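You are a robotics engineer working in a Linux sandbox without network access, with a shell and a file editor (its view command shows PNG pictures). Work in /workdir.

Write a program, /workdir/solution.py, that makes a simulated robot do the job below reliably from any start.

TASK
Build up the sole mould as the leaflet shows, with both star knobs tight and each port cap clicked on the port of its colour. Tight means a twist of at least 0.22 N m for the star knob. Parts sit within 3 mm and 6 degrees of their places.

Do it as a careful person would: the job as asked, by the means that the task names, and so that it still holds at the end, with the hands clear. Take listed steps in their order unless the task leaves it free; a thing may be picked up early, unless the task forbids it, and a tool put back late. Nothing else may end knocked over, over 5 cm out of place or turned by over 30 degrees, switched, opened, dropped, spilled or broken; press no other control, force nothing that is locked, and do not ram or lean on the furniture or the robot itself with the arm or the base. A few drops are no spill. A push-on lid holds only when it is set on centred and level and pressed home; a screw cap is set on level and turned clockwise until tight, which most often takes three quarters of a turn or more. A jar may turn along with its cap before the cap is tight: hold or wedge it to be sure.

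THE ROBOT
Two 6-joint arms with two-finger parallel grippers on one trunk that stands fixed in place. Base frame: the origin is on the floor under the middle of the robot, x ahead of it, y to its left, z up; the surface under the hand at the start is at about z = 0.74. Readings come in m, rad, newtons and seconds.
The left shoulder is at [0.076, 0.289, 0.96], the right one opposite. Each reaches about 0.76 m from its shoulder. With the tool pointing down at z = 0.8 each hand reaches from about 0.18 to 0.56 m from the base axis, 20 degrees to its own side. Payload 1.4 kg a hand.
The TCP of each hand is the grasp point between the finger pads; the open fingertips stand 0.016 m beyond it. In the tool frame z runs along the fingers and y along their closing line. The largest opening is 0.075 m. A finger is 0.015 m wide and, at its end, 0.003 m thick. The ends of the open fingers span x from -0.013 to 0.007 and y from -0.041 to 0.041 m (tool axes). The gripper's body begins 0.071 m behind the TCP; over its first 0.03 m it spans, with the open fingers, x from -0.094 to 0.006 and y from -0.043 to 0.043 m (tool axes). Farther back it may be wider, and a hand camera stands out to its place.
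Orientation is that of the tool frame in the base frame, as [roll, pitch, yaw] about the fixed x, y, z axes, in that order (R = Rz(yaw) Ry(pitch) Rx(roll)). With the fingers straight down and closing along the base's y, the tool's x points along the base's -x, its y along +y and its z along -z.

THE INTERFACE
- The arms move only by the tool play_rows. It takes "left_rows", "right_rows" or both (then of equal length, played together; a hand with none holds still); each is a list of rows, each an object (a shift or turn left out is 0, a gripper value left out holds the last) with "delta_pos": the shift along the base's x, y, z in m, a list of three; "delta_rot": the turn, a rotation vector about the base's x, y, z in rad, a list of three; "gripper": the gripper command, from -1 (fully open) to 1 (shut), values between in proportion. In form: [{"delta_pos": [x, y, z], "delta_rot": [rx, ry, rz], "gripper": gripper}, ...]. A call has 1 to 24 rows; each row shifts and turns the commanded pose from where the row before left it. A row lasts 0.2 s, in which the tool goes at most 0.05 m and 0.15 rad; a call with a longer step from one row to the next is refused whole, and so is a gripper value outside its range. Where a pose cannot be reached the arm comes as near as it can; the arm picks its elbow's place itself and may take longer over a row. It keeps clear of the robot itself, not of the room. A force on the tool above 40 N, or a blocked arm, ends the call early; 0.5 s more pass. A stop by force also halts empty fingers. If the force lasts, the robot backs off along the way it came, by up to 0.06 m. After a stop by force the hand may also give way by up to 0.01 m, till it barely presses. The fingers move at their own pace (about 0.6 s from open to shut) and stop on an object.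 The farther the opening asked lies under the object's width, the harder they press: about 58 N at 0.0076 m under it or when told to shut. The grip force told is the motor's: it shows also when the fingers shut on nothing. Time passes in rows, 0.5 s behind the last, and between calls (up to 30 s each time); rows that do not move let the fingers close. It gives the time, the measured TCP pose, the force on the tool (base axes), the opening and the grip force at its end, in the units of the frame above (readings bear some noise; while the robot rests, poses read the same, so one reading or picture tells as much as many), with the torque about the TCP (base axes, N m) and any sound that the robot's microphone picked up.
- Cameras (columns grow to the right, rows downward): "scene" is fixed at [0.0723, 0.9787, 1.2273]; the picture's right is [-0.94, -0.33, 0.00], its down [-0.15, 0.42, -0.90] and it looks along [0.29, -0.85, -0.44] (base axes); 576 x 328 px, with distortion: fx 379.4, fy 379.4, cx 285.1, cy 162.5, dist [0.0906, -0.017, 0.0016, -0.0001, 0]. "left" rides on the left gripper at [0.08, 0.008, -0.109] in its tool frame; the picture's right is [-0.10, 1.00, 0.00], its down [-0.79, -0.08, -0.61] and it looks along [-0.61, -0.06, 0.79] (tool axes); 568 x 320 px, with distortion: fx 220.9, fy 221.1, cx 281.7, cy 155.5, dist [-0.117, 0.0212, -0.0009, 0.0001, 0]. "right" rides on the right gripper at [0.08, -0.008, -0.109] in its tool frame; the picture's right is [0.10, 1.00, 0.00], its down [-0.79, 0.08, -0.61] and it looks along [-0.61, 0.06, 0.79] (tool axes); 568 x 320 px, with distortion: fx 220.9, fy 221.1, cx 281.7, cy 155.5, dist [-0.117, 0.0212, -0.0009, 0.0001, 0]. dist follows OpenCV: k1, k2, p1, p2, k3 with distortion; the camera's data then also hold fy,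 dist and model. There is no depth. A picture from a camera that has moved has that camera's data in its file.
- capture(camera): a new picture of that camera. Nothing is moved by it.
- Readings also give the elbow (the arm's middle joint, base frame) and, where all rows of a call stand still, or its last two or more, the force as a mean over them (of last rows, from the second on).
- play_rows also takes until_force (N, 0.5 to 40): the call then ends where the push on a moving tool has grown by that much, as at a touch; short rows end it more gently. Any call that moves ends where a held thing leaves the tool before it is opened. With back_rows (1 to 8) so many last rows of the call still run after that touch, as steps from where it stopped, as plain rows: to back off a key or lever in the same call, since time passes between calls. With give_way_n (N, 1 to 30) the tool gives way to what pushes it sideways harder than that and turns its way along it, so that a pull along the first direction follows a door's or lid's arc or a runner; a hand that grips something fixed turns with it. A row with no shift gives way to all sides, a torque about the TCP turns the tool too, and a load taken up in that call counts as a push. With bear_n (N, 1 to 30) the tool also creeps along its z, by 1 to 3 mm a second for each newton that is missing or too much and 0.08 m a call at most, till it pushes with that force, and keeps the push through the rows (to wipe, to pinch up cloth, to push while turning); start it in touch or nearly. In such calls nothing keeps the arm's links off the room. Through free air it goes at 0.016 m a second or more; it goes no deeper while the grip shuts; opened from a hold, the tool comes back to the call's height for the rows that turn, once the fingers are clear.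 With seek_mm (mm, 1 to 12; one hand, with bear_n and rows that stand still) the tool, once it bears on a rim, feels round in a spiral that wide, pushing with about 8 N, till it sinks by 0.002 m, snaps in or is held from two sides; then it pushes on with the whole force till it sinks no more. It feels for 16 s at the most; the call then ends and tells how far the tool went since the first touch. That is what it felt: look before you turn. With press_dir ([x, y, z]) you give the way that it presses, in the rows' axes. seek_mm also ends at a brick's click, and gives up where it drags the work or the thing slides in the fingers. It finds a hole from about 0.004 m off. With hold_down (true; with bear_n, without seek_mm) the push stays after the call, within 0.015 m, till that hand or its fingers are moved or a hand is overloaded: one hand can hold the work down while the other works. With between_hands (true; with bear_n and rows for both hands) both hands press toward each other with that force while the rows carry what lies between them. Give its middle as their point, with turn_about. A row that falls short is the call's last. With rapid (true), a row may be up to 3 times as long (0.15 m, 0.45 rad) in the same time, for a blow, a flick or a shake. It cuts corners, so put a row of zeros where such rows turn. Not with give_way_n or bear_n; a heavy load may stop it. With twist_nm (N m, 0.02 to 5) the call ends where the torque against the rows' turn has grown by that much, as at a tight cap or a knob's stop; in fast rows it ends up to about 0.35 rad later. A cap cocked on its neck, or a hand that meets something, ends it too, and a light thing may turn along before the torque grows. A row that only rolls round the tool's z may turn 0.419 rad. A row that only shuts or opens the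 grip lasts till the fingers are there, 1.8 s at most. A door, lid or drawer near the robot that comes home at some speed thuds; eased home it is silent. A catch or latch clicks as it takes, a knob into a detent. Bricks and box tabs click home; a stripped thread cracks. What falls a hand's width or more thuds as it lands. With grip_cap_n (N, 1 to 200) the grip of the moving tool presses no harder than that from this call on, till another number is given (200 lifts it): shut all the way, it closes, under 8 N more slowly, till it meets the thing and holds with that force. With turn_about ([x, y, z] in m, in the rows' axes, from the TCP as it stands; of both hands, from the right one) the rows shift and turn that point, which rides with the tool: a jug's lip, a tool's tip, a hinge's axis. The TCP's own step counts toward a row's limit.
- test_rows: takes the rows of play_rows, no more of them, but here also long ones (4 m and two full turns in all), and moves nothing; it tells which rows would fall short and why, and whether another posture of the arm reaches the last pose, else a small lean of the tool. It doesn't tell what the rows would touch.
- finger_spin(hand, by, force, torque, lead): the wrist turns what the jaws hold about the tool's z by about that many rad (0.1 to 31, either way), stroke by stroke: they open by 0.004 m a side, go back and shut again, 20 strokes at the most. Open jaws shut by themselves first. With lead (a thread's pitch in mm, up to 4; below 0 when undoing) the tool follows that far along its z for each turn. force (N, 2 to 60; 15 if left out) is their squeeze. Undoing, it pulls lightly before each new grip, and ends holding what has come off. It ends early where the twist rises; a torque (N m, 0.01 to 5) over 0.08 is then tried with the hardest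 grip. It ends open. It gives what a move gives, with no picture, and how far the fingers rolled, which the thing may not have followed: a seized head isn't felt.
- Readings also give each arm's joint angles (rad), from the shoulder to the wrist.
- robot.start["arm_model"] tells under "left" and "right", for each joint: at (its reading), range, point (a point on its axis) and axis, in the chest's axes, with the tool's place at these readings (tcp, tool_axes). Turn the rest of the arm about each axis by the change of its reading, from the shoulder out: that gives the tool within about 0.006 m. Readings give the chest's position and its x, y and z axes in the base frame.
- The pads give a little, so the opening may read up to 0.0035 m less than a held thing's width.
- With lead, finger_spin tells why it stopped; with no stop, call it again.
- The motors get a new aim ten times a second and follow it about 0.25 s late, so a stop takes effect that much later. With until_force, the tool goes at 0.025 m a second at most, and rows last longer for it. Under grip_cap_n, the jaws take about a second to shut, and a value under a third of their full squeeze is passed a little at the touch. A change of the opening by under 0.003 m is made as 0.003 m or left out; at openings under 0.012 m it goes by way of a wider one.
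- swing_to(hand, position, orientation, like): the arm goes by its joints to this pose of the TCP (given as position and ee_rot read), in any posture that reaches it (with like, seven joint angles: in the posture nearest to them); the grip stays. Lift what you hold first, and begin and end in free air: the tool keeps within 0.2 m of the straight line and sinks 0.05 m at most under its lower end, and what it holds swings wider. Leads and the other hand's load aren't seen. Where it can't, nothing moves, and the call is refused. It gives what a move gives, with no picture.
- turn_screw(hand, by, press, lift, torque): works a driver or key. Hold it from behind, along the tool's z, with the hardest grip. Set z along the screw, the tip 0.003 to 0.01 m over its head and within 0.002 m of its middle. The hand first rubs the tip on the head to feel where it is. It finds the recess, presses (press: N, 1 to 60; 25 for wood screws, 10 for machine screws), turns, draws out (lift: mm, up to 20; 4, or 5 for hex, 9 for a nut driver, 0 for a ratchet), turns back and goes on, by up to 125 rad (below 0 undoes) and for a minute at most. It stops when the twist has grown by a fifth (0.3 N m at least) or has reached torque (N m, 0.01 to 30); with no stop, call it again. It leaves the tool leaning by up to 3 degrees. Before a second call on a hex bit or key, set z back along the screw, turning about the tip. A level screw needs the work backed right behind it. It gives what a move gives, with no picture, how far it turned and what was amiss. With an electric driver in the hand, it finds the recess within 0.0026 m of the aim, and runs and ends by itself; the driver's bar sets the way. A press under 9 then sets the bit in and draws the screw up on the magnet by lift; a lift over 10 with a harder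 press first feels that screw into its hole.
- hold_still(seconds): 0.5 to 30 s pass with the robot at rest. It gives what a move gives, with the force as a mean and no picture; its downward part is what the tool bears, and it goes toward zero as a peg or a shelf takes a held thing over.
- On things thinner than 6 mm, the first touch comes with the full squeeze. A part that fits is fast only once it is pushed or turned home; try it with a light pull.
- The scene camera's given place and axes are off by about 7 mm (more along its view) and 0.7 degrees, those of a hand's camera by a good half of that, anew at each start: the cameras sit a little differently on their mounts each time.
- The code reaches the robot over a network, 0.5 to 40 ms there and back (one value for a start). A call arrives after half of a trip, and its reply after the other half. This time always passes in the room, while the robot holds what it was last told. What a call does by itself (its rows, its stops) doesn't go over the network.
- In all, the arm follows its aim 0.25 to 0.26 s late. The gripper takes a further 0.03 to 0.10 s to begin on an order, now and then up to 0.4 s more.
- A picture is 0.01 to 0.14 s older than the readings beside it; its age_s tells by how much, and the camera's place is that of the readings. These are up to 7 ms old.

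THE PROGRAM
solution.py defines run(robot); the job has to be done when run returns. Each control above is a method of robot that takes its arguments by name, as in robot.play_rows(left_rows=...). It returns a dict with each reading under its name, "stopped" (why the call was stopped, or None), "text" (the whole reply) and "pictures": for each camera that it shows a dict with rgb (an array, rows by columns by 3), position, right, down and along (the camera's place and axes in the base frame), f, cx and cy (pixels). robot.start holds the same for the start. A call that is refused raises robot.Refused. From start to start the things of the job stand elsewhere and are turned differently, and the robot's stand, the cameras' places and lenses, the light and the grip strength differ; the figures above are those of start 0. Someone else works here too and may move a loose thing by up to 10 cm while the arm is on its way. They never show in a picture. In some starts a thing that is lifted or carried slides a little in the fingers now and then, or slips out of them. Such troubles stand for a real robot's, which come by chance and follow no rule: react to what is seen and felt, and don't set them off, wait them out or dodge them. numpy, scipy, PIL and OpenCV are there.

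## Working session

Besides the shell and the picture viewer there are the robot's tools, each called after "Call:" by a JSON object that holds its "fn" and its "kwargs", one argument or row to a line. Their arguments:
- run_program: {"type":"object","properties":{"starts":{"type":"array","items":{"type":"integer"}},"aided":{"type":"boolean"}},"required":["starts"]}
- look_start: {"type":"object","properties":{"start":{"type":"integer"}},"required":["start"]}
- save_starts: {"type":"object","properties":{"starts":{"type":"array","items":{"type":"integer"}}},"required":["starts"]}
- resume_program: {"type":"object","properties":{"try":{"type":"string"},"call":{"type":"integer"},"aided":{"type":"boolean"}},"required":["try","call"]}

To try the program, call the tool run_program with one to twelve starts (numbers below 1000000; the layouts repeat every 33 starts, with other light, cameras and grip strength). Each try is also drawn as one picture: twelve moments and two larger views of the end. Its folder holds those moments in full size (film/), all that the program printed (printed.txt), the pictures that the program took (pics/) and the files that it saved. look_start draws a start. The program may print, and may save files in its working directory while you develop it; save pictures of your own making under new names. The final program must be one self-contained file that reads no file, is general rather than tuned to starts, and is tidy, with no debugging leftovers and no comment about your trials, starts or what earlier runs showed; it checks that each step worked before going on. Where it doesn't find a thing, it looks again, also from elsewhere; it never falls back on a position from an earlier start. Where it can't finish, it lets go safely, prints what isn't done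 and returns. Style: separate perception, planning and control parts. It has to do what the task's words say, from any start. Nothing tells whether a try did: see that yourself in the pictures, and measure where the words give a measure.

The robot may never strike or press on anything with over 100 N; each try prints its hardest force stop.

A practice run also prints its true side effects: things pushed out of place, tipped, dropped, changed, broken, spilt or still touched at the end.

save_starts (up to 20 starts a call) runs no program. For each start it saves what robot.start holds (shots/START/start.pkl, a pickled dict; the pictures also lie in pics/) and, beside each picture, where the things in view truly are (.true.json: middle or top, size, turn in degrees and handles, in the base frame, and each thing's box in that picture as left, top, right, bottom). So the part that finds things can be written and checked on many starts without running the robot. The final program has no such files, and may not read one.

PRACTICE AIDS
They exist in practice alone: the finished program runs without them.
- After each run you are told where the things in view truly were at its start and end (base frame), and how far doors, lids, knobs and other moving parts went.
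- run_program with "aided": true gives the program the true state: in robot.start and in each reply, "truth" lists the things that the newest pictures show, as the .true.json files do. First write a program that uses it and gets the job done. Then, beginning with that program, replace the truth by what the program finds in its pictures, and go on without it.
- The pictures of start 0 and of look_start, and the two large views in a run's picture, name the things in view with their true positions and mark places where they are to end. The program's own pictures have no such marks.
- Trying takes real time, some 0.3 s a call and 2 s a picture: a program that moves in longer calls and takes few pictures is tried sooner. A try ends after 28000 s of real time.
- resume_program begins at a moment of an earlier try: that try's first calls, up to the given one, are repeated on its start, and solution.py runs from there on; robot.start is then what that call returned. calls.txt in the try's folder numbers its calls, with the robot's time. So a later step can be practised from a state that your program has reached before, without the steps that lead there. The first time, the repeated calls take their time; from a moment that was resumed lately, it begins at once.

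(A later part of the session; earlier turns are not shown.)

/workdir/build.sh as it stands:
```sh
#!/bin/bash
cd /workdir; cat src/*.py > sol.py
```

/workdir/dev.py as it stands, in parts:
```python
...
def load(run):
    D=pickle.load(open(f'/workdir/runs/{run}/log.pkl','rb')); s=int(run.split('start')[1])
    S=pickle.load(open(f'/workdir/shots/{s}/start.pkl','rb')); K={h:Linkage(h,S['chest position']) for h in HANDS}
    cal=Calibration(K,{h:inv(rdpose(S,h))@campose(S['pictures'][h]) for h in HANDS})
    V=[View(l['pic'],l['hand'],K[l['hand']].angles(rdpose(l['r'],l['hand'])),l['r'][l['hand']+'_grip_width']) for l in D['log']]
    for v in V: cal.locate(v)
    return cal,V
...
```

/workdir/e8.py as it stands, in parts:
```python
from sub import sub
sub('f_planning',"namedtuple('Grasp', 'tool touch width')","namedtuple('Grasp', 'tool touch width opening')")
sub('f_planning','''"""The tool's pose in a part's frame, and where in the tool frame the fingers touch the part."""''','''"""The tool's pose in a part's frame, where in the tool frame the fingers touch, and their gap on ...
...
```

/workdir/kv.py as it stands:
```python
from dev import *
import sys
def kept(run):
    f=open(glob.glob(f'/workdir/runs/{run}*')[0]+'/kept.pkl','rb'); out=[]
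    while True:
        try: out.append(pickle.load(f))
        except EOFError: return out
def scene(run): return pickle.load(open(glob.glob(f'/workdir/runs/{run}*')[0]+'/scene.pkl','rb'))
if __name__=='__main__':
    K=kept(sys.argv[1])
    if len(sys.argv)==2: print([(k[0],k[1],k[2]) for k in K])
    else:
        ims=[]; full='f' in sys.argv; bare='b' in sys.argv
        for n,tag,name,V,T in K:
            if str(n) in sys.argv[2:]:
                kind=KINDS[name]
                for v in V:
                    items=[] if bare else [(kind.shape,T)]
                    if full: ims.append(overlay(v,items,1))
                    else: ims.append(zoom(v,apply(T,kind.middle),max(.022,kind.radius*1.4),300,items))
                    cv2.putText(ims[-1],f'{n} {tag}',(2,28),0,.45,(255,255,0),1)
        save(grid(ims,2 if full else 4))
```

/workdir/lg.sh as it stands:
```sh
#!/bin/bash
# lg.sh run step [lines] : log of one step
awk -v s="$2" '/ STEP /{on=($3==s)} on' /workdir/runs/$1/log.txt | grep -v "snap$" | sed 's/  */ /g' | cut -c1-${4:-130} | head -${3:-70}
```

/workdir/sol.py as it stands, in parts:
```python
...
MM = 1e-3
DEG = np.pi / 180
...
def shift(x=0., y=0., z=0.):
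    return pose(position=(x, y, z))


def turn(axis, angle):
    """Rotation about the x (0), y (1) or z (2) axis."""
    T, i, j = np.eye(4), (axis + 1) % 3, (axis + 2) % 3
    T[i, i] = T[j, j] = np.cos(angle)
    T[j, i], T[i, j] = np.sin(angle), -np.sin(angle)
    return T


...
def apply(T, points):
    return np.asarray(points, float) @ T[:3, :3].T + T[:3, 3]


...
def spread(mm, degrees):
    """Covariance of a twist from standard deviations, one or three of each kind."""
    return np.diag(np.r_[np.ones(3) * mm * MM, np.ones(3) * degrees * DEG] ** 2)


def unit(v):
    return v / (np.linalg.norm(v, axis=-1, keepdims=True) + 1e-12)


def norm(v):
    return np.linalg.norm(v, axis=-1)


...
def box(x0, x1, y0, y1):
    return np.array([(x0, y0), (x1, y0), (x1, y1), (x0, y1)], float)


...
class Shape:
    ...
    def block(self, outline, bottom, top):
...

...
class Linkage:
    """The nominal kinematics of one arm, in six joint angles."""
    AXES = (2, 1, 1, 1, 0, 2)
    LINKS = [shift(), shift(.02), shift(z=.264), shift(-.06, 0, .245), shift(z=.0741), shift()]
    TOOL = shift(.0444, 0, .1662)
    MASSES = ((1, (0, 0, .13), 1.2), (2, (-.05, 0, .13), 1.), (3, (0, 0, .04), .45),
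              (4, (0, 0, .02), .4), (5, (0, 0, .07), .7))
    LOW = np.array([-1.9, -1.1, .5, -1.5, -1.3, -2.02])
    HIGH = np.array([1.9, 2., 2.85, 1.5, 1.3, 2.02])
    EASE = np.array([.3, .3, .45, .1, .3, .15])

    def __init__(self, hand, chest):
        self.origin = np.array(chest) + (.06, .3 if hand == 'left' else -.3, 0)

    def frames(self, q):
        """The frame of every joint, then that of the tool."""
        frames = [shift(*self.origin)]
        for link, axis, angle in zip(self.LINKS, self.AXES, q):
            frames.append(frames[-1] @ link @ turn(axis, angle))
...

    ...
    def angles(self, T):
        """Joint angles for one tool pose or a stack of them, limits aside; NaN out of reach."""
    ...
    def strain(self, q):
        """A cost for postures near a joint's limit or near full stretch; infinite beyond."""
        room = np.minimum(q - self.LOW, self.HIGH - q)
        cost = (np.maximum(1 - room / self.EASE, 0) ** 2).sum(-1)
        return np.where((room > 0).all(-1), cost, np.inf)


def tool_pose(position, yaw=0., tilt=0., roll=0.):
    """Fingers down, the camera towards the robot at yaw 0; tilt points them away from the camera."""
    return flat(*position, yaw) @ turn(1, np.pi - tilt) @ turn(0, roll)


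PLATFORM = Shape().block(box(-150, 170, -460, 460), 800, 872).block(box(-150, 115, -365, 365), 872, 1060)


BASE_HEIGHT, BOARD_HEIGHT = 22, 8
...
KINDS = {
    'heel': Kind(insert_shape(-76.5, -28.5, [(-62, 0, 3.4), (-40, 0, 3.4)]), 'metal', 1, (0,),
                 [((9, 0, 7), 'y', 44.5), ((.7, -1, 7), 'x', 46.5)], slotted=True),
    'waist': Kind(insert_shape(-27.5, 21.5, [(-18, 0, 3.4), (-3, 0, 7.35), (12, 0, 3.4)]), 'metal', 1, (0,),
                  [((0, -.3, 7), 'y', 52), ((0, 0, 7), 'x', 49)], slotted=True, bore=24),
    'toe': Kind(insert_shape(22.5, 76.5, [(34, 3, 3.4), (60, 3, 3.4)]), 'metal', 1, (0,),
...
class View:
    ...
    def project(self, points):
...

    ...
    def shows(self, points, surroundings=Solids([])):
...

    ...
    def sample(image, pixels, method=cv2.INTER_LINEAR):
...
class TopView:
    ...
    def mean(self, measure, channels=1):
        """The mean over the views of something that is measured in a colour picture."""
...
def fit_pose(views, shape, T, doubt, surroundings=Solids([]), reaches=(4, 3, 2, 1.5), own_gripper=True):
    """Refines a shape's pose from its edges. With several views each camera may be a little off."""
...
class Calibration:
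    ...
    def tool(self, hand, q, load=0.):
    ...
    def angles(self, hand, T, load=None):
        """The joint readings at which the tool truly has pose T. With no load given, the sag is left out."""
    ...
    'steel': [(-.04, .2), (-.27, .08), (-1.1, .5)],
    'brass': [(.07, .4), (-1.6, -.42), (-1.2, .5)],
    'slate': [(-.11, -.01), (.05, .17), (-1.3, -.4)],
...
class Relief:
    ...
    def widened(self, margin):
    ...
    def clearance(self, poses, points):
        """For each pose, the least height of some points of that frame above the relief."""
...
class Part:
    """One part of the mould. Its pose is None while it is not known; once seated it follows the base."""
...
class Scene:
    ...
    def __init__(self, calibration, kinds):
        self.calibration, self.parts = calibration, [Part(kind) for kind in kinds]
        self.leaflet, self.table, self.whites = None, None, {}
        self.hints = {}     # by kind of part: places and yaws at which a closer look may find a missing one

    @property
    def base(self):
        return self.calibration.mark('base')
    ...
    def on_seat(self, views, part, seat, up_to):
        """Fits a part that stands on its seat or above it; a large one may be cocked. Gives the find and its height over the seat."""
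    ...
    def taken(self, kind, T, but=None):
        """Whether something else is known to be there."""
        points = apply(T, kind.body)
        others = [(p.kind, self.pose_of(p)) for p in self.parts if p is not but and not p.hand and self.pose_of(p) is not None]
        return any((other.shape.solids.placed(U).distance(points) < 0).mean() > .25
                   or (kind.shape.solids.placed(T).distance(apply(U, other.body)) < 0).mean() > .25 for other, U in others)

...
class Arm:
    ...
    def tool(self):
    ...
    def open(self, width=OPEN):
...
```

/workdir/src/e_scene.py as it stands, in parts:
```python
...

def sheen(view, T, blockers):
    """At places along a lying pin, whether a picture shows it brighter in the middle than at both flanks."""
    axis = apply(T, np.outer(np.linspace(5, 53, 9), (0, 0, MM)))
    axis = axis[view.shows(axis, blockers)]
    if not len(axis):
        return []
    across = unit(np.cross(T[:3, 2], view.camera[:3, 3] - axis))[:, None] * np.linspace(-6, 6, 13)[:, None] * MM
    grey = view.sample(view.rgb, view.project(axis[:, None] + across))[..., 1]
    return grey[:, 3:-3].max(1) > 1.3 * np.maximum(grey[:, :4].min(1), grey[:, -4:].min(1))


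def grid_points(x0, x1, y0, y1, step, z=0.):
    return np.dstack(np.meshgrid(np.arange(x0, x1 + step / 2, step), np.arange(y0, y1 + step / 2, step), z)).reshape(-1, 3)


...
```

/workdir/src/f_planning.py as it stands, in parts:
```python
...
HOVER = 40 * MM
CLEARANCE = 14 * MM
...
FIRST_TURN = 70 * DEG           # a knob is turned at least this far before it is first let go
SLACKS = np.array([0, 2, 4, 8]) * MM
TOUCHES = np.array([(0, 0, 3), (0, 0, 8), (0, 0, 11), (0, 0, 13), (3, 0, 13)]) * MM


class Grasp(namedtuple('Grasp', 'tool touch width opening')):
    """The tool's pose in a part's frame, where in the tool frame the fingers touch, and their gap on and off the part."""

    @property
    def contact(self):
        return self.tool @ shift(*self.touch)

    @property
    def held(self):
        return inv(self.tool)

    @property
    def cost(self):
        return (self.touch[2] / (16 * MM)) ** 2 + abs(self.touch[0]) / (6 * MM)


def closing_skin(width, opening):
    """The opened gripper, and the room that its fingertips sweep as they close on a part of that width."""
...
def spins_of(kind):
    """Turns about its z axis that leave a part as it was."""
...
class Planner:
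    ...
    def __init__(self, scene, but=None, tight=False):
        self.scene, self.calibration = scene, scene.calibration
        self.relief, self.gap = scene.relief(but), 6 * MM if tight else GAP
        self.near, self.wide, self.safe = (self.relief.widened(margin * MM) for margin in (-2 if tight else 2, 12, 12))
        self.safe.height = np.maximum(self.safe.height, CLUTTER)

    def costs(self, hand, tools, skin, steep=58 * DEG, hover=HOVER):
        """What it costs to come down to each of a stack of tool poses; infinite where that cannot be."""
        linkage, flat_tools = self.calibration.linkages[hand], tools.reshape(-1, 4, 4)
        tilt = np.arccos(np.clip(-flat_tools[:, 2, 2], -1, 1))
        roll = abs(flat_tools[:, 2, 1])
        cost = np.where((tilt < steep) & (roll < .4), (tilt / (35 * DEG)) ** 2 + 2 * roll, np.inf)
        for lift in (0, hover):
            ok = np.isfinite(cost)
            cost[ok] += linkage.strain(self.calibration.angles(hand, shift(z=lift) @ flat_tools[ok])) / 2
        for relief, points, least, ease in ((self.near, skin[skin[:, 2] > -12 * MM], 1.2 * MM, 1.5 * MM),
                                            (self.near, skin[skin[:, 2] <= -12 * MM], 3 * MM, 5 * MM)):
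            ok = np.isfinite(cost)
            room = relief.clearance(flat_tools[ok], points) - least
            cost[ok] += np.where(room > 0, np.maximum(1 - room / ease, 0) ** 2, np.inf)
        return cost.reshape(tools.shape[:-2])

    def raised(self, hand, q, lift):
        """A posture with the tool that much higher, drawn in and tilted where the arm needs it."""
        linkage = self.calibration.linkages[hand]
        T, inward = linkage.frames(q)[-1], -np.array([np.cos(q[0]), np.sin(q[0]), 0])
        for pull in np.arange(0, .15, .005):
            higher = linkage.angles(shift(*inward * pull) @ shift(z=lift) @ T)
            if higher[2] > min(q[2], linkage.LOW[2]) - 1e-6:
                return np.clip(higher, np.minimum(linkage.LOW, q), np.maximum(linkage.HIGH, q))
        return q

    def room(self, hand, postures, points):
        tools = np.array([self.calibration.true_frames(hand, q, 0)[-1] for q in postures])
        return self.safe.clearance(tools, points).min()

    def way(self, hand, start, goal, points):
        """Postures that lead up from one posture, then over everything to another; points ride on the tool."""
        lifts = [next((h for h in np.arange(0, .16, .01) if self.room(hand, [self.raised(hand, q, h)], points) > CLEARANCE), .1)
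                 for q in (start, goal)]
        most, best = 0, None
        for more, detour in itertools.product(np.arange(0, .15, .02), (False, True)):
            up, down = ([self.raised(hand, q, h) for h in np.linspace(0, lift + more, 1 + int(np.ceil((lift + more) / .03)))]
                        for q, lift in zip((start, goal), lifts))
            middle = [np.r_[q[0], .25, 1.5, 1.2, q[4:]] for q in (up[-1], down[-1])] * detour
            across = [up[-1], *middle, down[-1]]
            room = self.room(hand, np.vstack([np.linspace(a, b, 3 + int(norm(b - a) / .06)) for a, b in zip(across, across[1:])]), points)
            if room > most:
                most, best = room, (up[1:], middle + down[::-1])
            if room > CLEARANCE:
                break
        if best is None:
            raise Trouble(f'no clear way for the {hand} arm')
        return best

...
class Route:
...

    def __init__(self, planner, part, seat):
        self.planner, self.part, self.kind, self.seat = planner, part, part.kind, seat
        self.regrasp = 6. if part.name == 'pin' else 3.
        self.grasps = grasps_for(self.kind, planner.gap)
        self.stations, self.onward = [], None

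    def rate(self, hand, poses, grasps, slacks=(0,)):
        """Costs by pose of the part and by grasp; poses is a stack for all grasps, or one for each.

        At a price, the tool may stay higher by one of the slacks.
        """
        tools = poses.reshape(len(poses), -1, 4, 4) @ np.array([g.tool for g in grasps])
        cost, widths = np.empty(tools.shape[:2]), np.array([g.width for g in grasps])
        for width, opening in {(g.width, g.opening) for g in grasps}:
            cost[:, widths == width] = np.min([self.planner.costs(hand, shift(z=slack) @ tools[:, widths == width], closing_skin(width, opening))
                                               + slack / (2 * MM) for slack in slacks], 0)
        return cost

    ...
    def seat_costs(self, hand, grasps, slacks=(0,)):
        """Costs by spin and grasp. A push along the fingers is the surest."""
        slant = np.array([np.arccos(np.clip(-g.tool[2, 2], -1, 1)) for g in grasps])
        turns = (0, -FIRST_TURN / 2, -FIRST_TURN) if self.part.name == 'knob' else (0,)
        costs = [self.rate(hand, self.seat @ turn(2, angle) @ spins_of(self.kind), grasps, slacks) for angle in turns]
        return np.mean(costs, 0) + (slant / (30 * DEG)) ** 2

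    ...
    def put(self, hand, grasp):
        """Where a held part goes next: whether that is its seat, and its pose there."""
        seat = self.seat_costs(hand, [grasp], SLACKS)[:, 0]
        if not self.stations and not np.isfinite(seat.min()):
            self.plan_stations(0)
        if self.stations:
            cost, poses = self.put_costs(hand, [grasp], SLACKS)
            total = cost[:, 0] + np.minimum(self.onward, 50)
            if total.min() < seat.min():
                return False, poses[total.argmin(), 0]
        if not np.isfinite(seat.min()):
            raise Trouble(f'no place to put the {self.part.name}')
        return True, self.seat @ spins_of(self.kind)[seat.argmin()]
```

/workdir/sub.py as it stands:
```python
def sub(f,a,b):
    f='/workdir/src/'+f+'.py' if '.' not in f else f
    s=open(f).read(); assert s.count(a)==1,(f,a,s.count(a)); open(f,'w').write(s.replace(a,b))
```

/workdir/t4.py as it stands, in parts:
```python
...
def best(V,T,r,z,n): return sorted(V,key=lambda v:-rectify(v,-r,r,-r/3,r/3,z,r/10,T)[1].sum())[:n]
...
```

```bash
cd /workdir && cat u2.py dev.py | head -80; python - <<'E'
import json
t=json.load(open('shots/21/pics/000_scene.true.json'))
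t=t['things'] if isinstance(t,dict) else t
for x in t: print({k:v for k,v in x.items() if k not in('box',)})
E
ls runs; ls *.pkl | head -40; ls cache* 2>/dev/null | head
```

```text
from u1 import *
TN={'heel insert':'heel','waist insert':'waist','toe insert':'toe','vent plug':'vent','guide pin':'pin','outer side ring':'outer ring','inner side ring':'inner ring','core plate':'plate','sprue bush':'sprue','clamp collar':'collar','star knob':'knob','red port cap':'red cap','blue port cap':'blue cap'}
def true_things(s,sc):
    tr=truth(s); b=[t for t in tr if t['name']=='mould base'][0]; G=sc.base@inv(flat(*b['centre'][:2],.76,b['yaw']*DEG))
    return [(TN[t['name']],apply(G,t['centre']),t) for t in tr if t['name'] in TN]
if __name__=='__main__':
  for s in map(int,sys.argv[2:]):
    sc,V=gets(s); sc.hints={}; sc.find_table(V); sc.parts=[Part(k) for k in ALL]; t=time.time(); sc.search(V); tt=true_things(s,sc); line=[]
    for p in sc.parts:
        if p.pose is None: line.append(p.name+' MISSING hints '+str([round(min(norm(h[0][:2]-x[:2]) for n,x,_ in tt if n==p.name)*1e3) for h in sc.hints[p.name]])); continue
        m=apply(p.pose,p.kind.middle); c=[(norm(m-x),t_) for n,x,t_ in tt if n==p.name]; f=[f for n,f in sc.debug if f.pose is p.pose][0]
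        d,t_=min(c,key=lambda c:c[0]) if c else (1,None)
        e='?' if d>.03 else f"{d*1e3:.1f}"+(f"/tilt{lean_of(p.pose)/DEG:.0f}({t_['tilt']})" if abs(lean_of(p.pose)/DEG-t_['tilt'])>2 or t_['tilt']>2 else '')
        if (e=='?' and 'cap' not in p.name and p.name not in('knob','collar')) or d>.005 and e!='?' or 'tilt' in e or not p.kind.accepts(f,.06): line.append(f'{p.name[:5]} {e} {f.share*100:.0f} {f.paint*100:.0f} {f.contrast*100:.0f}')
    used=[p.pose for p in sc.parts if p.pose is not None]
    wrong=sorted([(f.share,f.paint,f.contrast,n) for n,f in sc.debug if not any(f.pose is u for u in used) and f.paint>.2 and not any(p.name==n and p.pose is not None and norm(apply(p.pose,p.kind.middle)-apply(f.pose,p.kind.middle))<.006 for p in sc.parts)],reverse=True)[:3]
    print(s,f'{time.time()-t:.0f}s',' | '.join(line),'\n   false:',' '.join(f'{n} {a*100:.0f} {b*100:.0f} {c*100:.0f};' for a,b,c,n in wrong))
    pickle.dump((sc,V),open(f'v/sc_{s}.pkl','wb'))
import pickle, json, time, glob
from sol import *
Find.__new__.__defaults__=(0,); Grasp.__new__.__defaults__=(.075,)
np.set_printoptions(precision=1,suppress=True,linewidth=200)
def rdpose(r,h): return pose(Rotation.from_euler('xyz',r[h+'_ee_rot']).as_matrix(),r[h+'_position'])
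def campose(p):
    U,_,V=np.linalg.svd(np.array([p['right'],p['down'],p['along']],float).T); return pose(U@V,p['position'])
def load(run):
    D=pickle.load(open(f'/workdir/runs/{run}/log.pkl','rb')); s=int(run.split('start')[1])
    S=pickle.load(open(f'/workdir/shots/{s}/start.pkl','rb')); K={h:Linkage(h,S['chest position']) for h in HANDS}
    cal=Calibration(K,{h:inv(rdpose(S,h))@campose(S['pictures'][h]) for h in HANDS})
    V=[View(l['pic'],l['hand'],K[l['hand']].angles(rdpose(l['r'],l['hand'])),l['r'][l['hand']+'_grip_width']) for l in D['log']]
    for v in V: cal.locate(v)
    return cal,V
def truth(s):
    out={}
    for f in glob.glob(f'/workdir/shots/{s%33}/pics/*.true.json'):
        for t in json.load(open(f))['things']: out[(t['name'],tuple(t['centre']))]=t
    return list(out.values())
def grid(ims,cols):
    h=max(i.shape[0] for i in ims); w=max(i.shape[1] for i in ims); M=np.zeros((-(-len(ims)//cols)*h,cols*w,3),np.uint8)
    for k,i in enumerate(ims): M[k//cols*h:k//cols*h+i.shape[0],k%cols*w:k%cols*w+i.shape[1]]=np.clip(i,0,255)
    return M
def save(im,name='a'): cv2.imwrite(f'/workdir/v/{name}.png',np.ascontiguousarray(im[:,:,::-1]))
def overlay(v,items,s=2,crop=None,block=True):
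    im=cv2.resize(v.rgb,None,fx=s,fy=s,interpolation=cv2.INTER_CUBIC)
    for shape,T in items:
        e=Edges(v,shape,T,v.blockers if block else Solids([])).pair(1.5); hit=e.hits(T)
        for u,k in zip(e.pixels,hit): cv2.circle(im,(int(((u[0]+.5)*s-.5)*16),int(((u[1]+.5)*s-.5)*16)),14,(0,255,0) if k else (255,0,255),-1,cv2.LINE_AA,4)
    if crop is not None:
        x0,y0,x1,y1=[max(0,int(c*s)) for c in crop]; im=im[y0:y1,x0:x1]
    return im
def around(v,T,shape,m=12):
    u=v.project(apply(T,np.vstack(shape.corners))); return (*(u.min(0)-m),*(u.max(0)+m))
def zoom(v,X,r,n=190,items=(),block=None,gain=1.):
    e=v.camera[:3,3]; z=unit(X-e); x=unit(np.cross(z,(0,0,1.001))); y=np.cross(z,x); a=(np.arange(n)+.5)/n*2*r-r
    P=X+a[None,:,None]*x+a[:,None,None]*y; im=np.clip(v.sample(v.rgb,v.project(P),cv2.INTER_CUBIC)*gain,0,255).astype(np.uint8)
    for shape,T in items:
        ed=Edges(v,shape,T,v.blockers+(block or Solids([]))).pair(1.5); hit=ed.hits(T); Q=apply(T,ed.points)-e; Q=Q/(Q@z)[:,None]*norm(X-e)
        for u,k in zip((np.c_[Q@x,Q@y]+r)/2/r*n-.5,hit): cv2.circle(im,tuple(np.int32(u*16)),16,(0,255,0) if k else (255,0,255),-1,cv2.LINE_AA,4)
    cv2.putText(im,'%d %d'%(np.degrees(np.arccos(-z[2])),norm(X-e)*1e3),(2,12),0,.4,(255,255,0),1); return im
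{'name': 'mould base', 'centre': [0.486, 0.244, 0.775], 'size': [0.27, 0.15, 0.07], 'yaw': -92.0, 'tilt': 0, 'foot_top_z': [0.74, 0.81]}
{'name': 'outer side ring', 'centre': [0.334, 0.577, 0.76], 'size': [0.19, 0.055, 0.024], 'yaw': -96.0, 'tilt': 0, 'foot_top_z': [0.748, 0.772]}
{'name': 'inner side ring', 'centre': [0.417, 0.568, 0.76], 'size': [0.19, 0.055, 0.024], 'yaw': -96.0, 'tilt': 0, 'foot_top_z': [0.748, 0.772]}
{'name': 'core plate', 'centre': [0.523, 0.556, 0.774], 'size': [0.254, 0.11, 0.043], 'yaw': -96.0, 'tilt': 0, 'foot_top_z': [0.753, 0.796]}
{'name': 'heel insert', 'centre': [0.313, 0.038, 0.754], 'size': [0.047, 0.046, 0.012], 'yaw': -106.0, 'tilt': 0, 'foot_top_z': [0.748, 0.76]}
{'name': 'waist insert', 'centre': [0.362, -0.05, 0.754], 'size': [0.049, 0.057, 0.012], 'yaw': -90.0, 'tilt': 0, 'foot_top_z': [0.748, 0.76]}
{'name': 'toe insert', 'centre': [0.349, -0.131, 0.754], 'size': [0.053, 0.058, 0.012], 'yaw': -159.0, 'tilt': 0, 'foot_top_z': [0.748, 0.76]}
{'name': 'vent plug', 'centre': [0.422, -0.003, 0.755], 'size': [0.014, 0.014, 0.014], 'yaw': 120.0, 'tilt': 0, 'foot_top_z': [0.748, 0.761]}
{'name': 'guide pin', 'centre': [0.565, 0.05, 0.777], 'size': [0.01, 0.01, 0.058], 'yaw': -90.0, 'tilt': 0, 'foot_top_z': [0.748, 0.806]}
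{'name': 'guide pin', 'centre': [0.565, 0.008, 0.777], 'size': [0.01, 0.01, 0.058], 'yaw': -90.0, 'tilt': 0, 'foot_top_z': [0.748, 0.806]}
{'name': 'guide pin', 'centre': [0.565, -0.034, 0.777], 'size': [0.01, 0.01, 0.058], 'yaw': -90.0, 'tilt': 0, 'foot_top_z': [0.748, 0.806]}
{'name': 'guide pin', 'centre': [0.565, -0.076, 0.777], 'size': [0.01, 0.01, 0.058], 'yaw': -90.0, 'tilt': 0, 'foot_top_z': [0.748, 0.806]}
{'name': 'sprue bush', 'centre': [0.528, -0.125, 0.759], 'size': [0.024, 0.024, 0.022], 'yaw': -136.0, 'tilt': 0, 'foot_top_z': [0.748, 0.769]}
{'name': 'clamp collar', 'centre': [0.371, 0.096, 0.744], 'size': [0.024, 0.024, 0.008], 'yaw': -105.0, 'tilt': 0, 'foot_top_z': [0.74, 0.748]}
{'name': 'clamp collar', 'centre': [0.518, -0.021, 0.752], 'size': [0.024, 0.024, 0.008], 'yaw': -137.0, 'tilt': 0, 'foot_top_z': [0.748, 0.756]}
{'name': 'star knob', 'centre': [0.498, 0.04, 0.76], 'size': [0.034, 0.034, 0.025], 'yaw': -90.0, 'tilt': 0, 'foot_top_z': [0.748, 0.773]}
002_start1
004_start0
005_start33
006_start0
007_start0
008_start15
008_start18
008_start5
009_start15
010_start0
010_start5
011_start0
012_start17
012_start2
012_start23
012_start26
012_start29
012_start31
012_start32
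012_start6
013_start0
014_start0
014_start33
015_start0
015_start26
016_start0
017_start0
018_start2
018_start5
019_start0
020_start0
020_start1
020_start3
020_start4
021_start0
021_start1
021_start3
021_start4
022_start0
023_start0
024_start0
025_start0
026_start10
026_start11
026_start12
026_start13
026_start14
026_start7
026_start8
026_start9
027_start14
028_start14
029_start10
029_start11
029_start12
029_start13
029_start16
029_start19
029_start20
029_start7
029_start8
029_start9
b0.pkl
b1_1.pkl
b1_2.2.pkl
cal_008_start15.pkl
cal_008_start18.pkl
cal_008_start5.pkl
hs1.pkl
```

```bash
cd /workdir && grep -h " END " runs/029*/log.txt runs/028*/log.txt runs/025*/log.txt | cut -c1-200; for r in runs/029_start7 runs/029_start8; do tail -1 $r/calls.txt; grep -c capture $r/calls.txt; done; grep -h "on seat" runs/029*/log.txt | wc -l
```

```text
[1506] END [] real 3619 cpu 101 MB 223
[2225] END [] real 5540 cpu 110 MB 213
[1476] END [] real 3635 cpu 96 MB 211
[1820] END [] real 3909 cpu 124 MB 219
[182] END ['heel', 'waist', 'toe', 'vent', 'pin', 'pin', 'pin', 'pin', 'outer ring', 'inner ring', 'plate', 'sprue', 'collar', 'collar', 'knob', 'knob', 'red cap', 'blue cap'] real 414 cpu 64 MB 212
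[669] END ['pin', 'pin', 'pin', 'pin', 'outer ring', 'inner ring', 'plate', 'sprue', 'collar', 'collar', 'knob', 'knob', 'red cap', 'blue cap'] real 1128 cpu 115 MB 206
[989] END ['inner ring', 'plate', 'sprue', 'collar', 'collar', 'knob', 'knob', 'red cap', 'blue cap'] real 1608 cpu 111 MB 211
[1450] END [] real 3545 cpu 101 MB 214
[1627] END [] real 3844 cpu 107 MB 216
[629] END ['pin', 'pin', 'pin', 'pin', 'outer ring', 'inner ring', 'plate', 'sprue', 'collar', 'collar', 'knob', 'knob', 'red cap', 'blue cap'] real 988 cpu 92 MB 214
1450 1873.5 s play_rows
235
1627 2085.4 s play_rows
250
139
```

```bash
cd /workdir && cat > y7.py <<'E'
# null and true distribution of the seat check
from kv import *
res={}
for d in sorted(glob.glob('runs/029*')):
    run=d[5:]; sc=scene(run); K=kept(run); steps=[(int(l.split(']')[0][1:]),int(l.split()[2])) for l in open(d+'/log.txt') if ' STEP ' in l]
    for n,tag,name,V,T in K:
        if tag=='seated' and name in('pin','collar','knob','red cap'):
            k=[s for c,s in steps if c<=n][-1]; sc.parts=[]
            for s in STEPS[:k]: p=Part(s.kind); p.seat=s.seat; sc.parts.append(p)
            sc.calibration.values=sc.calibration.values
            B=[v.base for v in V if v.base is not None]
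            for j in range(k,len(STEPS)):
                if STEPS[j].kind.split()[-1]!=name.split()[-1]: break
                st=STEPS[j]; P=apply(sc.base@st.seat,KINDS[st.kind].middle)
                W=[v for v in V if v.shows(P[None],v.blockers)[0] and norm(v.camera[:3,3]-P)<.26]
                if len(W)<2: continue
                f,h=sc.on_seat(W,Part(st.kind),st.seat,st.entry+4*MM)
                res.setdefault((name,j==k,min(len(W),3)),[]).append(f'{f.share*100:.0f}'+(f'h{h*1e3:.0f}' if h>st.play else ''))
for k in sorted(res): print(k,*sorted(res[k]))
E
time python y7.py
```

```text
('collar', True, 2) 43 73 74 74 77 77 78 80 82 83 90 92
('collar', True, 3) 56
('knob', True, 2) 56 61 61 63 64 66 67 67 69 73 77 82
('pin', False, 2) 15 16 17 17 17 18 21h2 4 6 7 8 9 9
('pin', False, 3) 10 10 14 18 7
('pin', True, 2) 34 37 37 43 44 49 51 57 60 61 61 61 63 65 70 72 72 73 73 73 75 75 76 77 77 86 89 90 95
('pin', True, 3) 27 38 50 52 53 56 61 63
('red cap', True, 2) 45 59 61 74 75 80
('red cap', True, 3) 66 72 79
real	0m8.073s
user	0m6.865s
sys	0m1.044s
```

```bash
cd /workdir && rm -rf src_old3 && cp -r src src_old3 && cat > ed1.py <<'E'
from sub import sub
# ---- reach and platform
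sub('b_robot',"LOW = np.array([-1.9, -1.1, .5, -1.5, -1.3, -2.02])","LOW = np.array([-1.9, -1.1, .75, -1.5, -1.3, -2.02])")
sub('b_robot',"EASE = np.array([.3, .3, .45, .1, .3, .15])","EASE = np.array([.3, .3, .35, .1, .3, .15])")
sub('b_robot','''        return np.where((room > 0).all(-1), cost, np.inf)
''','''        return np.where((room > 0).all(-1), cost, np.inf)

    def raised(self, q, lift):
        """A posture with the tool that much higher, drawn in and tilted where the arm needs it."""
        T, inward = self.frames(q)[-1], -np.array([np.cos(q[0]), np.sin(q[0]), 0])
        for pull in np.arange(0, .2, .005):
            higher = self.angles(shift(*inward * pull) @ shift(z=lift) @ T)
            if higher[2] > min(q[2], self.LOW[2]) - 1e-6:
                return np.clip(higher, np.minimum(self.LOW, q), np.maximum(self.HIGH, q))
        return q
''')
sub('b_robot',"box(-150, 170, -460, 460), 800, 872).block(box(-150, 115, -365, 365), 872, 1060)","box(-150, 161, -460, 460), 800, 862).block(box(-150, 115, -365, 365), 862, 1060)")
s=open('/workdir/src/f_planning.py').read()
a=s.index("    def raised(self, hand, q, lift):"); b=s.index("    def room(self")
open('/workdir/src/f_planning.py','w').write(s[:a]+s[b:])
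sub('f_planning','''    def way(self, hand, start, goal, points):
        """Postures that lead up from one posture, then over everything to another; points ride on the tool."""
        lifts = [next((h for h in np.arange(0, .16, .01) if self.room(hand, [self.raised(hand, q, h)], points) > CLEARANCE), .1)
''','''    def way(self, hand, start, goal, points, clearance):
        """Postures that lead up from one posture, then over everything to another; points ride on the tool."""
        raised = self.calibration.linkages[hand].raised
        lifts = [next((h for h in np.arange(0, .16, .01) if self.room(hand, [raised(q, h)], points) > clearance), .1)
''')
sub('f_planning',"up, down = ([self.raised(hand, q, h) for h","up, down = ([raised(q, h) for h")
sub('f_planning',"            if room > CLEARANCE:\n","            if room > clearance:\n")
# ---- margins and mishaps
sub('f_planning','''        self.near, self.wide, self.safe = (self.relief.widened(margin * MM) for margin in (-2 if tight else 2, 12, 12))
''','''        self.margins = [(self.relief.widened(margin * MM), price) for margin, price in (TIGHT_MARGINS if tight else MARGINS)]
        self.wide, self.safe = self.relief.widened(12 * MM), self.relief.widened(12 * MM)
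''')
sub('f_planning','''        for relief, points, least, ease in ((self.near, skin[skin[:, 2] > -12 * MM], 1.2 * MM, 1.5 * MM),
                                            (self.near, skin[skin[:, 2] <= -12 * MM], 3 * MM, 5 * MM)):
            ok = np.isfinite(cost)
            room = relief.clearance(flat_tools[ok], points) - least
            cost[ok] += np.where(room > 0, np.maximum(1 - room / ease, 0) ** 2, np.inf)
''','''        tips = skin[:, 2] > -12 * MM
        for relief, price in self.margins:
            ok = np.isfinite(cost)
            room = np.minimum((relief.clearance(flat_tools[ok], skin[tips]) - 1.2 * MM) / (1.5 * MM),
                              (relief.clearance(flat_tools[ok], skin[~tips]) - 3 * MM) / (5 * MM))
            cost[ok] += np.where(room > 0, np.maximum(1 - room, 0) ** 2 / len(self.margins), price)
        for T in self.scene.mishaps:
            cost += 2.5 * (norm(flat_tools[:, :3, 3] - T[:3, 3]) < .02) * (np.tensordot(flat_tools[:, :3, :3], T[:3, :3]) > 1 + 2 * np.cos(20 * DEG))
''')
sub('f_planning',"SLACKS = np.array([0, 2, 4, 8]) * MM\n","""SLACKS = np.array([0, 2, 4, 8]) * MM
MARGINS = ((0, np.inf), (2, 5), (5, .6))        # how near the gripper comes to other things (mm), and the price of that
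TIGHT_MARGINS = ((-2, np.inf), (0, 3), (2, 1))
""")
sub('f_planning','''    def __init__(self, planner, part, seat):
        self.planner, self.part, self.kind, self.seat = planner, part, part.kind, seat
''','''    def __init__(self, planner, part, step):
        self.planner, self.part, self.kind, self.step = planner, part, part.kind, step
        self.seat = planner.scene.base @ shift(z=step.release) @ step.seat
''')
sub('f_planning',"    def rate(self, hand, poses, grasps, slacks=(0,)):","    def rate(self, hand, poses, grasps, slacks=(0,), hover=HOVER):")
sub('f_planning','''            cost[:, widths == width] = np.min([self.planner.costs(hand, shift(z=slack) @ tools[:, widths == width], closing_skin(width, opening))
                                               + slack / (2 * MM) for slack in slacks], 0)
''','''            alike, skin = widths == width, closing_skin(width, opening)
            cost[:, alike] = np.min([self.planner.costs(hand, shift(z=slack) @ tools[:, alike], skin, hover) + slack / (2 * MM)
                                     for slack in slacks], 0)
''')
sub('f_planning',"    def costs(self, hand, tools, skin, steep=58 * DEG, hover=HOVER):","    def costs(self, hand, tools, skin, hover):")
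sub('f_planning',"(tilt < steep)","(tilt < 58 * DEG)")
sub('f_planning',"        costs = [self.rate(hand, self.seat @ turn(2, angle) @ spins_of(self.kind), grasps, slacks) for angle in turns]\n",
"""        hover = max(HOVER, self.step.hover - self.step.release)
        costs = [self.rate(hand, self.seat @ turn(2, angle) @ spins_of(self.kind), grasps, slacks, hover) for angle in turns]
""")
sub('f_planning',"        seat = self.seat_costs(hand, [grasp], SLACKS)[:, 0]\n        if not self.stations and not np.isfinite(seat.min()):",
"        seat = self.seat_costs(hand, [grasp], SLACKS[:2] if self.step.fastened else SLACKS)[:, 0]\n        if not self.stations and not np.isfinite(seat.min()):")
sub('c_mould','''    @property
    def play(self):''','''    @property
    def hover(self):
        return self.entry + 22 * MM

    @property
    def play(self):''')
# ---- perception
sub('e_scene',"'brass': [(.07, .4), (-1.6, -.42), (-1.2, .5)]","'brass': [(.07, .4), (-1.6, -.42), (-1.7, .5)]")
sub('e_scene',"""may find a missing one
""","""may find a missing one
        self.mishaps = []   # tool poses at which the present step has gone wrong
        self.voids = []     # places at which the fingers have closed on nothing
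""")
sub('e_scene','''        """Whether something else is known to be there."""
        points = apply(T, kind.body)
''','''        """Whether something else is known to be there, or nothing at all."""
        points = apply(T, kind.body)
        if sum(norm(void - apply(T, kind.middle)) < kind.radius for void in self.voids) > 1:
            return True
''')
E
python ed1.py && ./build.sh && python kv.py 029_start19 479 487 509 b && grep -n "" runs/029_start19/log.txt | sed -n '/\[42[0-9]\]/,$p' | cut -c1-170 | head -60
```

```text
134:[425]   on seat 2 0.85 paint 0.95 ends 2.0 height 0.6
135:[426]   TRUE vent [-3.1 -0.5  7. ] z [ 0. 14.] tilt 0 yaw 7.0
136:[426] snap
137:[426] STEP 4 pin t 480.0
138:[436]   inspect pin ['0.35', '0.80'] paint 0.98 ends 0.0 lean 0 [ 0.1 -0.   0.3]
139:[436] pin right tight False cost 3.9 tilt 37 touch [0. 0. 3.]
140:[441]   before 0.77 paint 0.95 [-0.   0.4 -0.1 -0.  -0.  -0. ]
141:[444]   at grasp [ 0.1 -0.2 -0.3 -0.   0.3 -0.1]
142:[445]   width 0.0086 0.01
143:[449]   in hand 1  0.55 p0.97 e0.0 [ 0.1  0.   0.1 -0.6  0.   1.7] base None
144:[449]       true-est (tool axes) [10.8 -0.7 16.7] tilt 1 est 1.2
145:[454]   in hand 1  0.50 p0.97 e0.0 [ 0.1 -0.1  0.  -0.   0.1  0. ] base [ 0.1 -1.  -0.1]
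146:[454]       true-est (tool axes) [ 9.   1.1 17.7] tilt 1 est 0.6
147:[458]   in hand 1  0.63 p0.97 e0.0 [ 0.2 -0.   0.3 -0.  -0.1  0. ] base [-0.4 -0.1 -0.2]
148:[458]       true-est (tool axes) [ 9.5  0.3 16.7] tilt 3 est 1.7
149:[462]   stuck over seat [ 5.2  8.6 14.1  1.7 -1.4  0.2]
150:[463] the pin does not go in
151:[466]   in hand 1  0.46 p0.90 e0.0 [ 0.1  0.   0.1  0.1  0.1 -0.2] base [-0.2  0.2 -0.1]
152:[466]       true-est (tool axes) [ 3.4  0.3 19. ] tilt 15 est 3.8
153:[468]     lower 0 N [ 5.4  1.5 14.8  0.  -1.5 -0.2] -2.1
154:[479]   inspect pin ['0.53', '0.19'] paint 0.99 ends 0.0 lean 90 [ -6.   -4.6 -24. ]
155:[483]   inspect pin ['0.46', '0.24'] paint 0.99 ends 0.0 lean 90 [ -5.8   1.9 -24.1]
156:[487]   inspect pin ['0.44', '0.19'] paint 0.99 ends 0.0 lean 90 [ -6.2   1.4 -24.1]
157:[509]   inspect pin ['0.21', '0.66'] paint 0.97 ends 0.0 lean 91 [1.1 0.2 0. ]
158:[509] no way to take the pin to its seat
159:[516]   inspect pin ['0.57', '0.68'] paint 0.97 ends 0.0 lean 90 [ 0.8 -0.6 -0.7]
160:[516] no way to take the pin to its seat
161:[524]   inspect pin ['0.69', '0.47'] paint 0.98 ends 0.0 lean 90 [-2.2  1.   0.8]
162:[524] no way to take the pin to its seat
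163:[530]   inspect pin ['0.53', '0.65'] paint 0.98 ends 0.0 lean 90 [0.  0.3 0.3]
164:[530] no way to take the pin to its seat
165:[538]   inspect pin ['0.60', '0.70'] paint 0.98 ends 0.0 lean 90 [-0.1  0.8  0.5]
166:[538] pin right tight False cost 11.1 tilt 45 touch [ 3.  0. 13.]
167:[543]   before 0.67 paint 0.96 [-0.1 -0.6 -0.1  0.   0.   0.1]
168:[548]   at grasp [-2.   0.9  1.  -0.   0.2  0.4]
169:[549]   missed 0.0
170:[551] the fingers missed the pin
171:[560]   inspect pin ['0.32', '0.66'] paint 0.97 ends 0.0 lean 91 [ 1.5 -0.8  0.1]
172:[560] pin right tight False cost 11.1 tilt 46 touch [ 3.  0. 13.]
173:[565]   before 0.61 paint 0.94 [-0.5 -0.2 -0.   0.   0.  -0.1]
174:[568]   at grasp [-0.2  0.2 -0.8  0.1  0.  -0.3]
175:[569]   missed 0.0
176:[571] the fingers missed the pin
177:[579]   inspect pin ['0.32', '0.65'] paint 0.97 ends 0.0 lean 91 [ 0.2 -0.4  0.1]
178:[579] pin right tight False cost 11.1 tilt 46 touch [ 3.  0. 13.]
179:[584]   before 0.72 paint 0.96 [-1.1 -0.6 -0.1  0.   0.  -0.4]
180:[587]   at grasp [-0.   0.3 -0.4  0.  -0.1  0.1]
181:[588]   missed 0.0
182:[590] the fingers missed the pin
183:[597]   inspect pin ['0.31', '0.69'] paint 0.98 ends 0.0 lean 91 [ 0.1 -0.  -0.1]
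184:[597] pin right tight False cost 11.2 tilt 46 touch [ 3.  0. 13.]
185:[602]   before 0.71 paint 0.97 [-1.2 -0.6 -0.   0.1  0.   0.1]
186:[607]   at grasp [-0.1  0.3  0.6 -0.1 -0.4 -0.1]
187:[608]   missed 0.0
188:[610] the fingers missed the pin
189:[617]   inspect pin ['0.63', '0.67'] paint 0.97 ends 0.0 lean 91 [-0.1  0.  -0. ]
190:[617] pin right tight False cost 11.3 tilt 46 touch [ 3.  0. 13.]
191:[622]   before 0.71 paint 0.97 [-1.1 -0.5 -0.   0.   0.   0. ]
192:[627]   at grasp [-0.4 -0.3 -0.4  0.2  0.2  0. ]
193:[628]   missed 0.0
```

View /workdir/v/a.png

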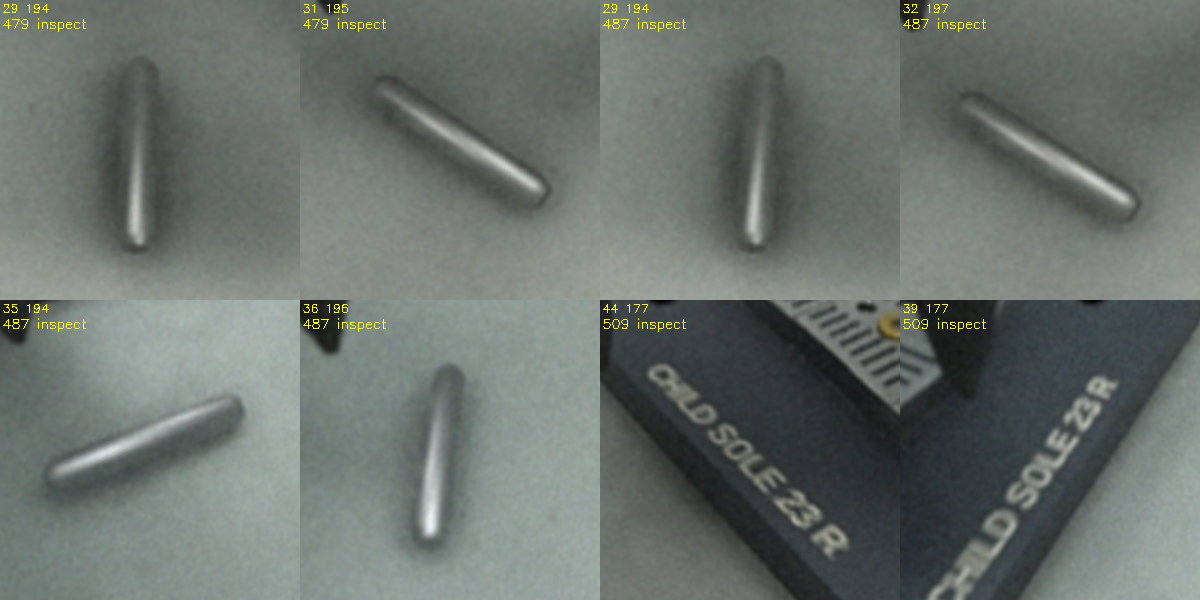

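```bash
cd /workdir && cat > ed2.py <<'E'
from sub import sub
s=open('/workdir/src/e_scene.py').read()
a=s.index("def sheen("); b=s.index("def grid_points")
s=s[:a]+'''def rod_evidence(view, T, blockers):
    """How clearly a picture shows a smooth stripe where pose T has a lying pin, and none beyond its ends: 1 at best."""
    axis = apply(T, np.outer(np.arange(-18, 77, 1.25), (0, 0, MM)))
    across = unit(np.cross(T[:3, 2], view.camera[:3, 3] - axis))[:, None] * np.arange(-6.25, 6.3, 1.25)[:, None] * MM
    grey = np.log(view.sample(view.rgb, view.project(axis[:, None] + across)).mean(2) + 12)
    lengthwise, crosswise = ((slope ** 2).mean(1).reshape(-1, 4).mean(1) for slope in np.gradient(grey))
    stripe = np.clip((crosswise - 3 * lengthwise) / (crosswise + lengthwise + .002), 0, 1)
    shown = view.shows(axis[2::4], blockers)
    inner = stripe[4:-4][shown[4:-4]]
    return max(0, inner.mean() - max((stripe * shown)[:3].mean(), (stripe * shown)[-3:].mean())) if len(inner) > 5 else None


'''+s[b:]
open('/workdir/src/e_scene.py','w').write(s)
E
python ed2.py; ./build.sh; cat > y8.py <<'E'
from kv import *
for d in sorted(glob.glob('runs/02[1-9]*')):
    run=d[5:]
    try: K=kept(run)
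    except Exception as e: continue
    for n,tag,name,V,T in K:
        if name=='pin' and tag in('inspect','before') and abs(T[2,2])<.5:
            f=fit_pose(V,KINDS['pin'].shape,T,spread(.3,.5))
            print(run,n,tag,(T[:3,3]*1e3).round(),f'{f.hits/max(1,f.edges):.2f}',[None if e is None else round(e,2) for e in (rod_evidence(v,T,v.blockers) for v in V)])
E
python y8.py 2>&1 | tail -50
```

```text
021_start1 567 inspect [369.  22. 745.] 0.25 [0, np.float64(0.15)]
021_start1 570 inspect [362.  26. 753.] 0.24 [0, 0, 0]
021_start1 584 inspect [423. 118. 745.] 0.19 [0, 0]
021_start1 597 inspect [367. -94. 745.] 0.45 [0, 0]
026_start14 361 inspect [517. -50. 767.] 0.46 [0, 0]
026_start9 460 inspect [355. 462. 754.] 0.43 [0, 0]
026_start9 462 inspect [355. 462. 753.] 0.41 [0, np.float64(0.0), np.float64(0.01)]
026_start9 465 inspect [297. 462. 753.] 0.36 [0, np.float64(0.01), 0, 0]
026_start9 477 inspect [453. 574. 753.] 0.18 [np.float64(0.0), np.float64(0.0)]
026_start9 537 inspect [295. 646. 753.] 0.29 [0, np.float64(0.19)]
026_start9 598 inspect [472. 575. 753.] 0.34 [0, 0]
029_start19 479 inspect [379.  -2. 745.] 0.41 [np.float64(0.58), np.float64(0.79)]
029_start19 483 inspect [379.   2. 745.] 0.44 [np.float64(0.55), np.float64(0.76), np.float64(0.72)]
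029_start19 487 inspect [378.   4. 745.] 0.45 [np.float64(0.55), np.float64(0.76), np.float64(0.75), np.float64(0.66)]
029_start19 509 inspect [426. 116. 767.] 0.43 [0, 0]
029_start19 516 inspect [427. 116. 767.] 0.50 [0, 0]
029_start19 524 inspect [425. 117. 767.] 0.42 [0, 0]
029_start19 530 inspect [425. 117. 767.] 0.43 [0, 0]
029_start19 538 inspect [425. 118. 768.] 0.46 [0, 0]
029_start19 543 before [425. 117. 768.] 0.48 [0]
029_start19 560 inspect [426. 117. 768.] 0.47 [0, 0]
029_start19 565 before [426. 117. 768.] 0.42 [np.float64(0.03)]
029_start19 579 inspect [426. 116. 768.] 0.47 [0, 0]
029_start19 584 before [425. 116. 768.] 0.56 [np.float64(0.04)]
029_start19 597 inspect [426. 116. 768.] 0.51 [0, 0]
029_start19 602 before [425. 116. 768.] 0.52 [0]
029_start19 617 inspect [426. 116. 768.] 0.49 [0, 0]
029_start19 622 before [425. 116. 768.] 0.56 [0]
029_start19 638 inspect [426. 116. 768.] 0.50 [0, 0]
029_start19 643 before [428. 116. 768.] 0.46 [np.float64(0.13)]
029_start19 656 inspect [427. 116. 768.] 0.46 [0, 0]
029_start19 660 before [425. 117. 768.] 0.56 [0]
029_start9 444 inspect [567.  73. 767.] 0.42 [np.float64(0.01), np.float64(0.34)]
029_start9 459 inspect [502. 465. 753.] 0.39 [np.float64(0.04), np.float64(0.02)]
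029_start9 484 inspect [551. -59. 767.] 0.42 [0, 0]
029_start9 489 inspect [ 554. -117.  766.] 0.41 [0, 0, 0]
029_start9 519 inspect [ 436. -116.  753.] 0.21 [np.float64(0.09), np.float64(0.12)]
```

```bash
cd /workdir && python kv.py 026_start9 460 477 537 598 b; ./lg.sh 026_start9 4 40; ./lg.sh 026_start9 5 30
```

```text
[319] STEP 4 pin t 428.2
[324] inspect pin ['0.78', '0.59'] paint 0.98 ends 0.0 lean 1 [-0. 0.8 2.2]
[324] pin left cost 0.6 tilt 7 touch [0. 0. 3.]
[326] before 0.71 paint 0.95 [ 1. -1.8 -0.1 0.1 0. 0. ]
[331] at grasp [-0.8 -0.4 -0.6 0.1 -0. -0.2]
[332] width 0.0088 0.01
[334] in hand 0.25 p0.97 e0.0 [-0.2 -0.1 -0. 0.4 -0.5 0.2] base None
[334] true-est (tool axes) [-2. -0.6 -2.6] tilt 0 est 1.6
[337] in hand 0.33 p0.97 e0.0 [-0.2 -0.1 -0.1 0.1 -0.5 0.1] base [ 0.6 0.1 -0.7 0.1 -0. -0.1]
[337] true-est (tool axes) [-0.8 0.4 -2.1] tilt 1 est 0.7
[339] in hand 0.82 p0.96 e0.0 [-5.6 0.7 8. -1.2 9.9 6.5] base [ 0.1 0.8 -0.7 0. 0. 0. ]
[339] true-est (tool axes) [ 5.8 -0.5 -10.6] tilt 2 est 9.9
[343] over seat [ 0.2 0.2 2.6 0.3 -0.2 0.1]
[344] lower 0 N [ 1.7 -2.1 16.8 -0. -0.4 -0.1] -1.9
[345] lower 0 N [ 1.2 -0.8 16.2 0. -0.4 -0.1] -2.2
[346] lower 2 N [-2.1 -0.4 8.4 0.1 0.4 -0.1] -1.6
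[347] lower 2 N [-0.5 -1.2 1.1 0.2 0.1 -0.1] -1.9
[348] lower 2 N [-0.4 -0.4 0. 0.3 0.1 -0.2] -3.3
[349] lower 2 N [-0.3 -0.4 0.1 0.2 0.1 -0.1] -3.4
[350] lower 4 N [-0.7 -0.5 -0.8 0.2 0.1 -0.1] -5.4
[350] fitted True -0.8
[354] on seat 1 0.43 paint 0.95 ends 0.0 height -0.4
[359] on seat 3 0.61 paint 0.98 ends 0.0 height -0.2
[360] TRUE pin [-80.5 -42.5 13. ] z [-16. 42.] tilt 0 yaw -259.0
[360] STEP 5 pin t 482.6
[366] inspect pin ['0.52', '0.72'] paint 0.98 ends 0.0 lean 1 [0.5 1.5 0.3]
[366] pin left cost 2.9 tilt 30 touch [0. 0. 3.]
[369] before 0.63 paint 0.95 [-0.5 0.5 -0.1 -0. -0. 0. ]
[374] at grasp [-0.3 -1. -0.1 -0.1 -0.1 0. ]
[375] width 0.0088 0.01
[377] in hand 0.90 p0.59 e0.0 [-1.4 -0. -0.4 -0.1 0.9 0.2] base None
[377] true-est (tool axes) [0. 0.8 1.5] tilt 1 est 0.5
[380] in hand 1.00 p0.50 e0.0 [ 0. -0. 0. -0. -0.1 0.1] base [ 0.4 0.5 -0.2 0. -0. -0. ]
[380] true-est (tool axes) [ 0.4 0.2 -0.1] tilt 1 est 0.5
[382] in hand 1.00 p0.23 e0.0 [-0. -0. -0.1 -0. -0. 0. ] base [ 0.2 0.4 -0. 0.1 0. 0. ]
[382] true-est (tool axes) [ 0.6 0.4 -0.3] tilt 1 est 0.5
[386] over seat [-1.1 0.3 -0.2 0.1 0.1 0.1]
[387] lower 0 N [ 0.7 -0.2 15.5 -0.1 0.1 -0.3] -3.7
[388] lower 2 N [-0.5 -0.5 10.6 -0.1 0.1 -0.4] -3.4
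[389] lower 2 N [-0.4 -1. 5.7 -0.1 0.1 -0.5] -3.2
[390] lower 2 N [-0.7 -1. -0. -0.1 0.2 -0.5] -2.9
[391] lower 2 N [-0.5 -1. 0.1 -0.1 0.1 -0.5] -3.6
[392] lower 4 N [-0.6 -0.4 -0.5 0.1 0.2 -0.6] -6.1
[392] fitted True -0.5
[396] on seat 1 0.86 paint 0.95 ends 0.0 height 0.1
[397] TRUE pin [-80.5 -42.5 13. ] z [-16. 42.] tilt 0 yaw -259.0
[397] TRUE pin [-80.7 40.9 13. ] z [-16. 42.] tilt 0 yaw -319.0
```

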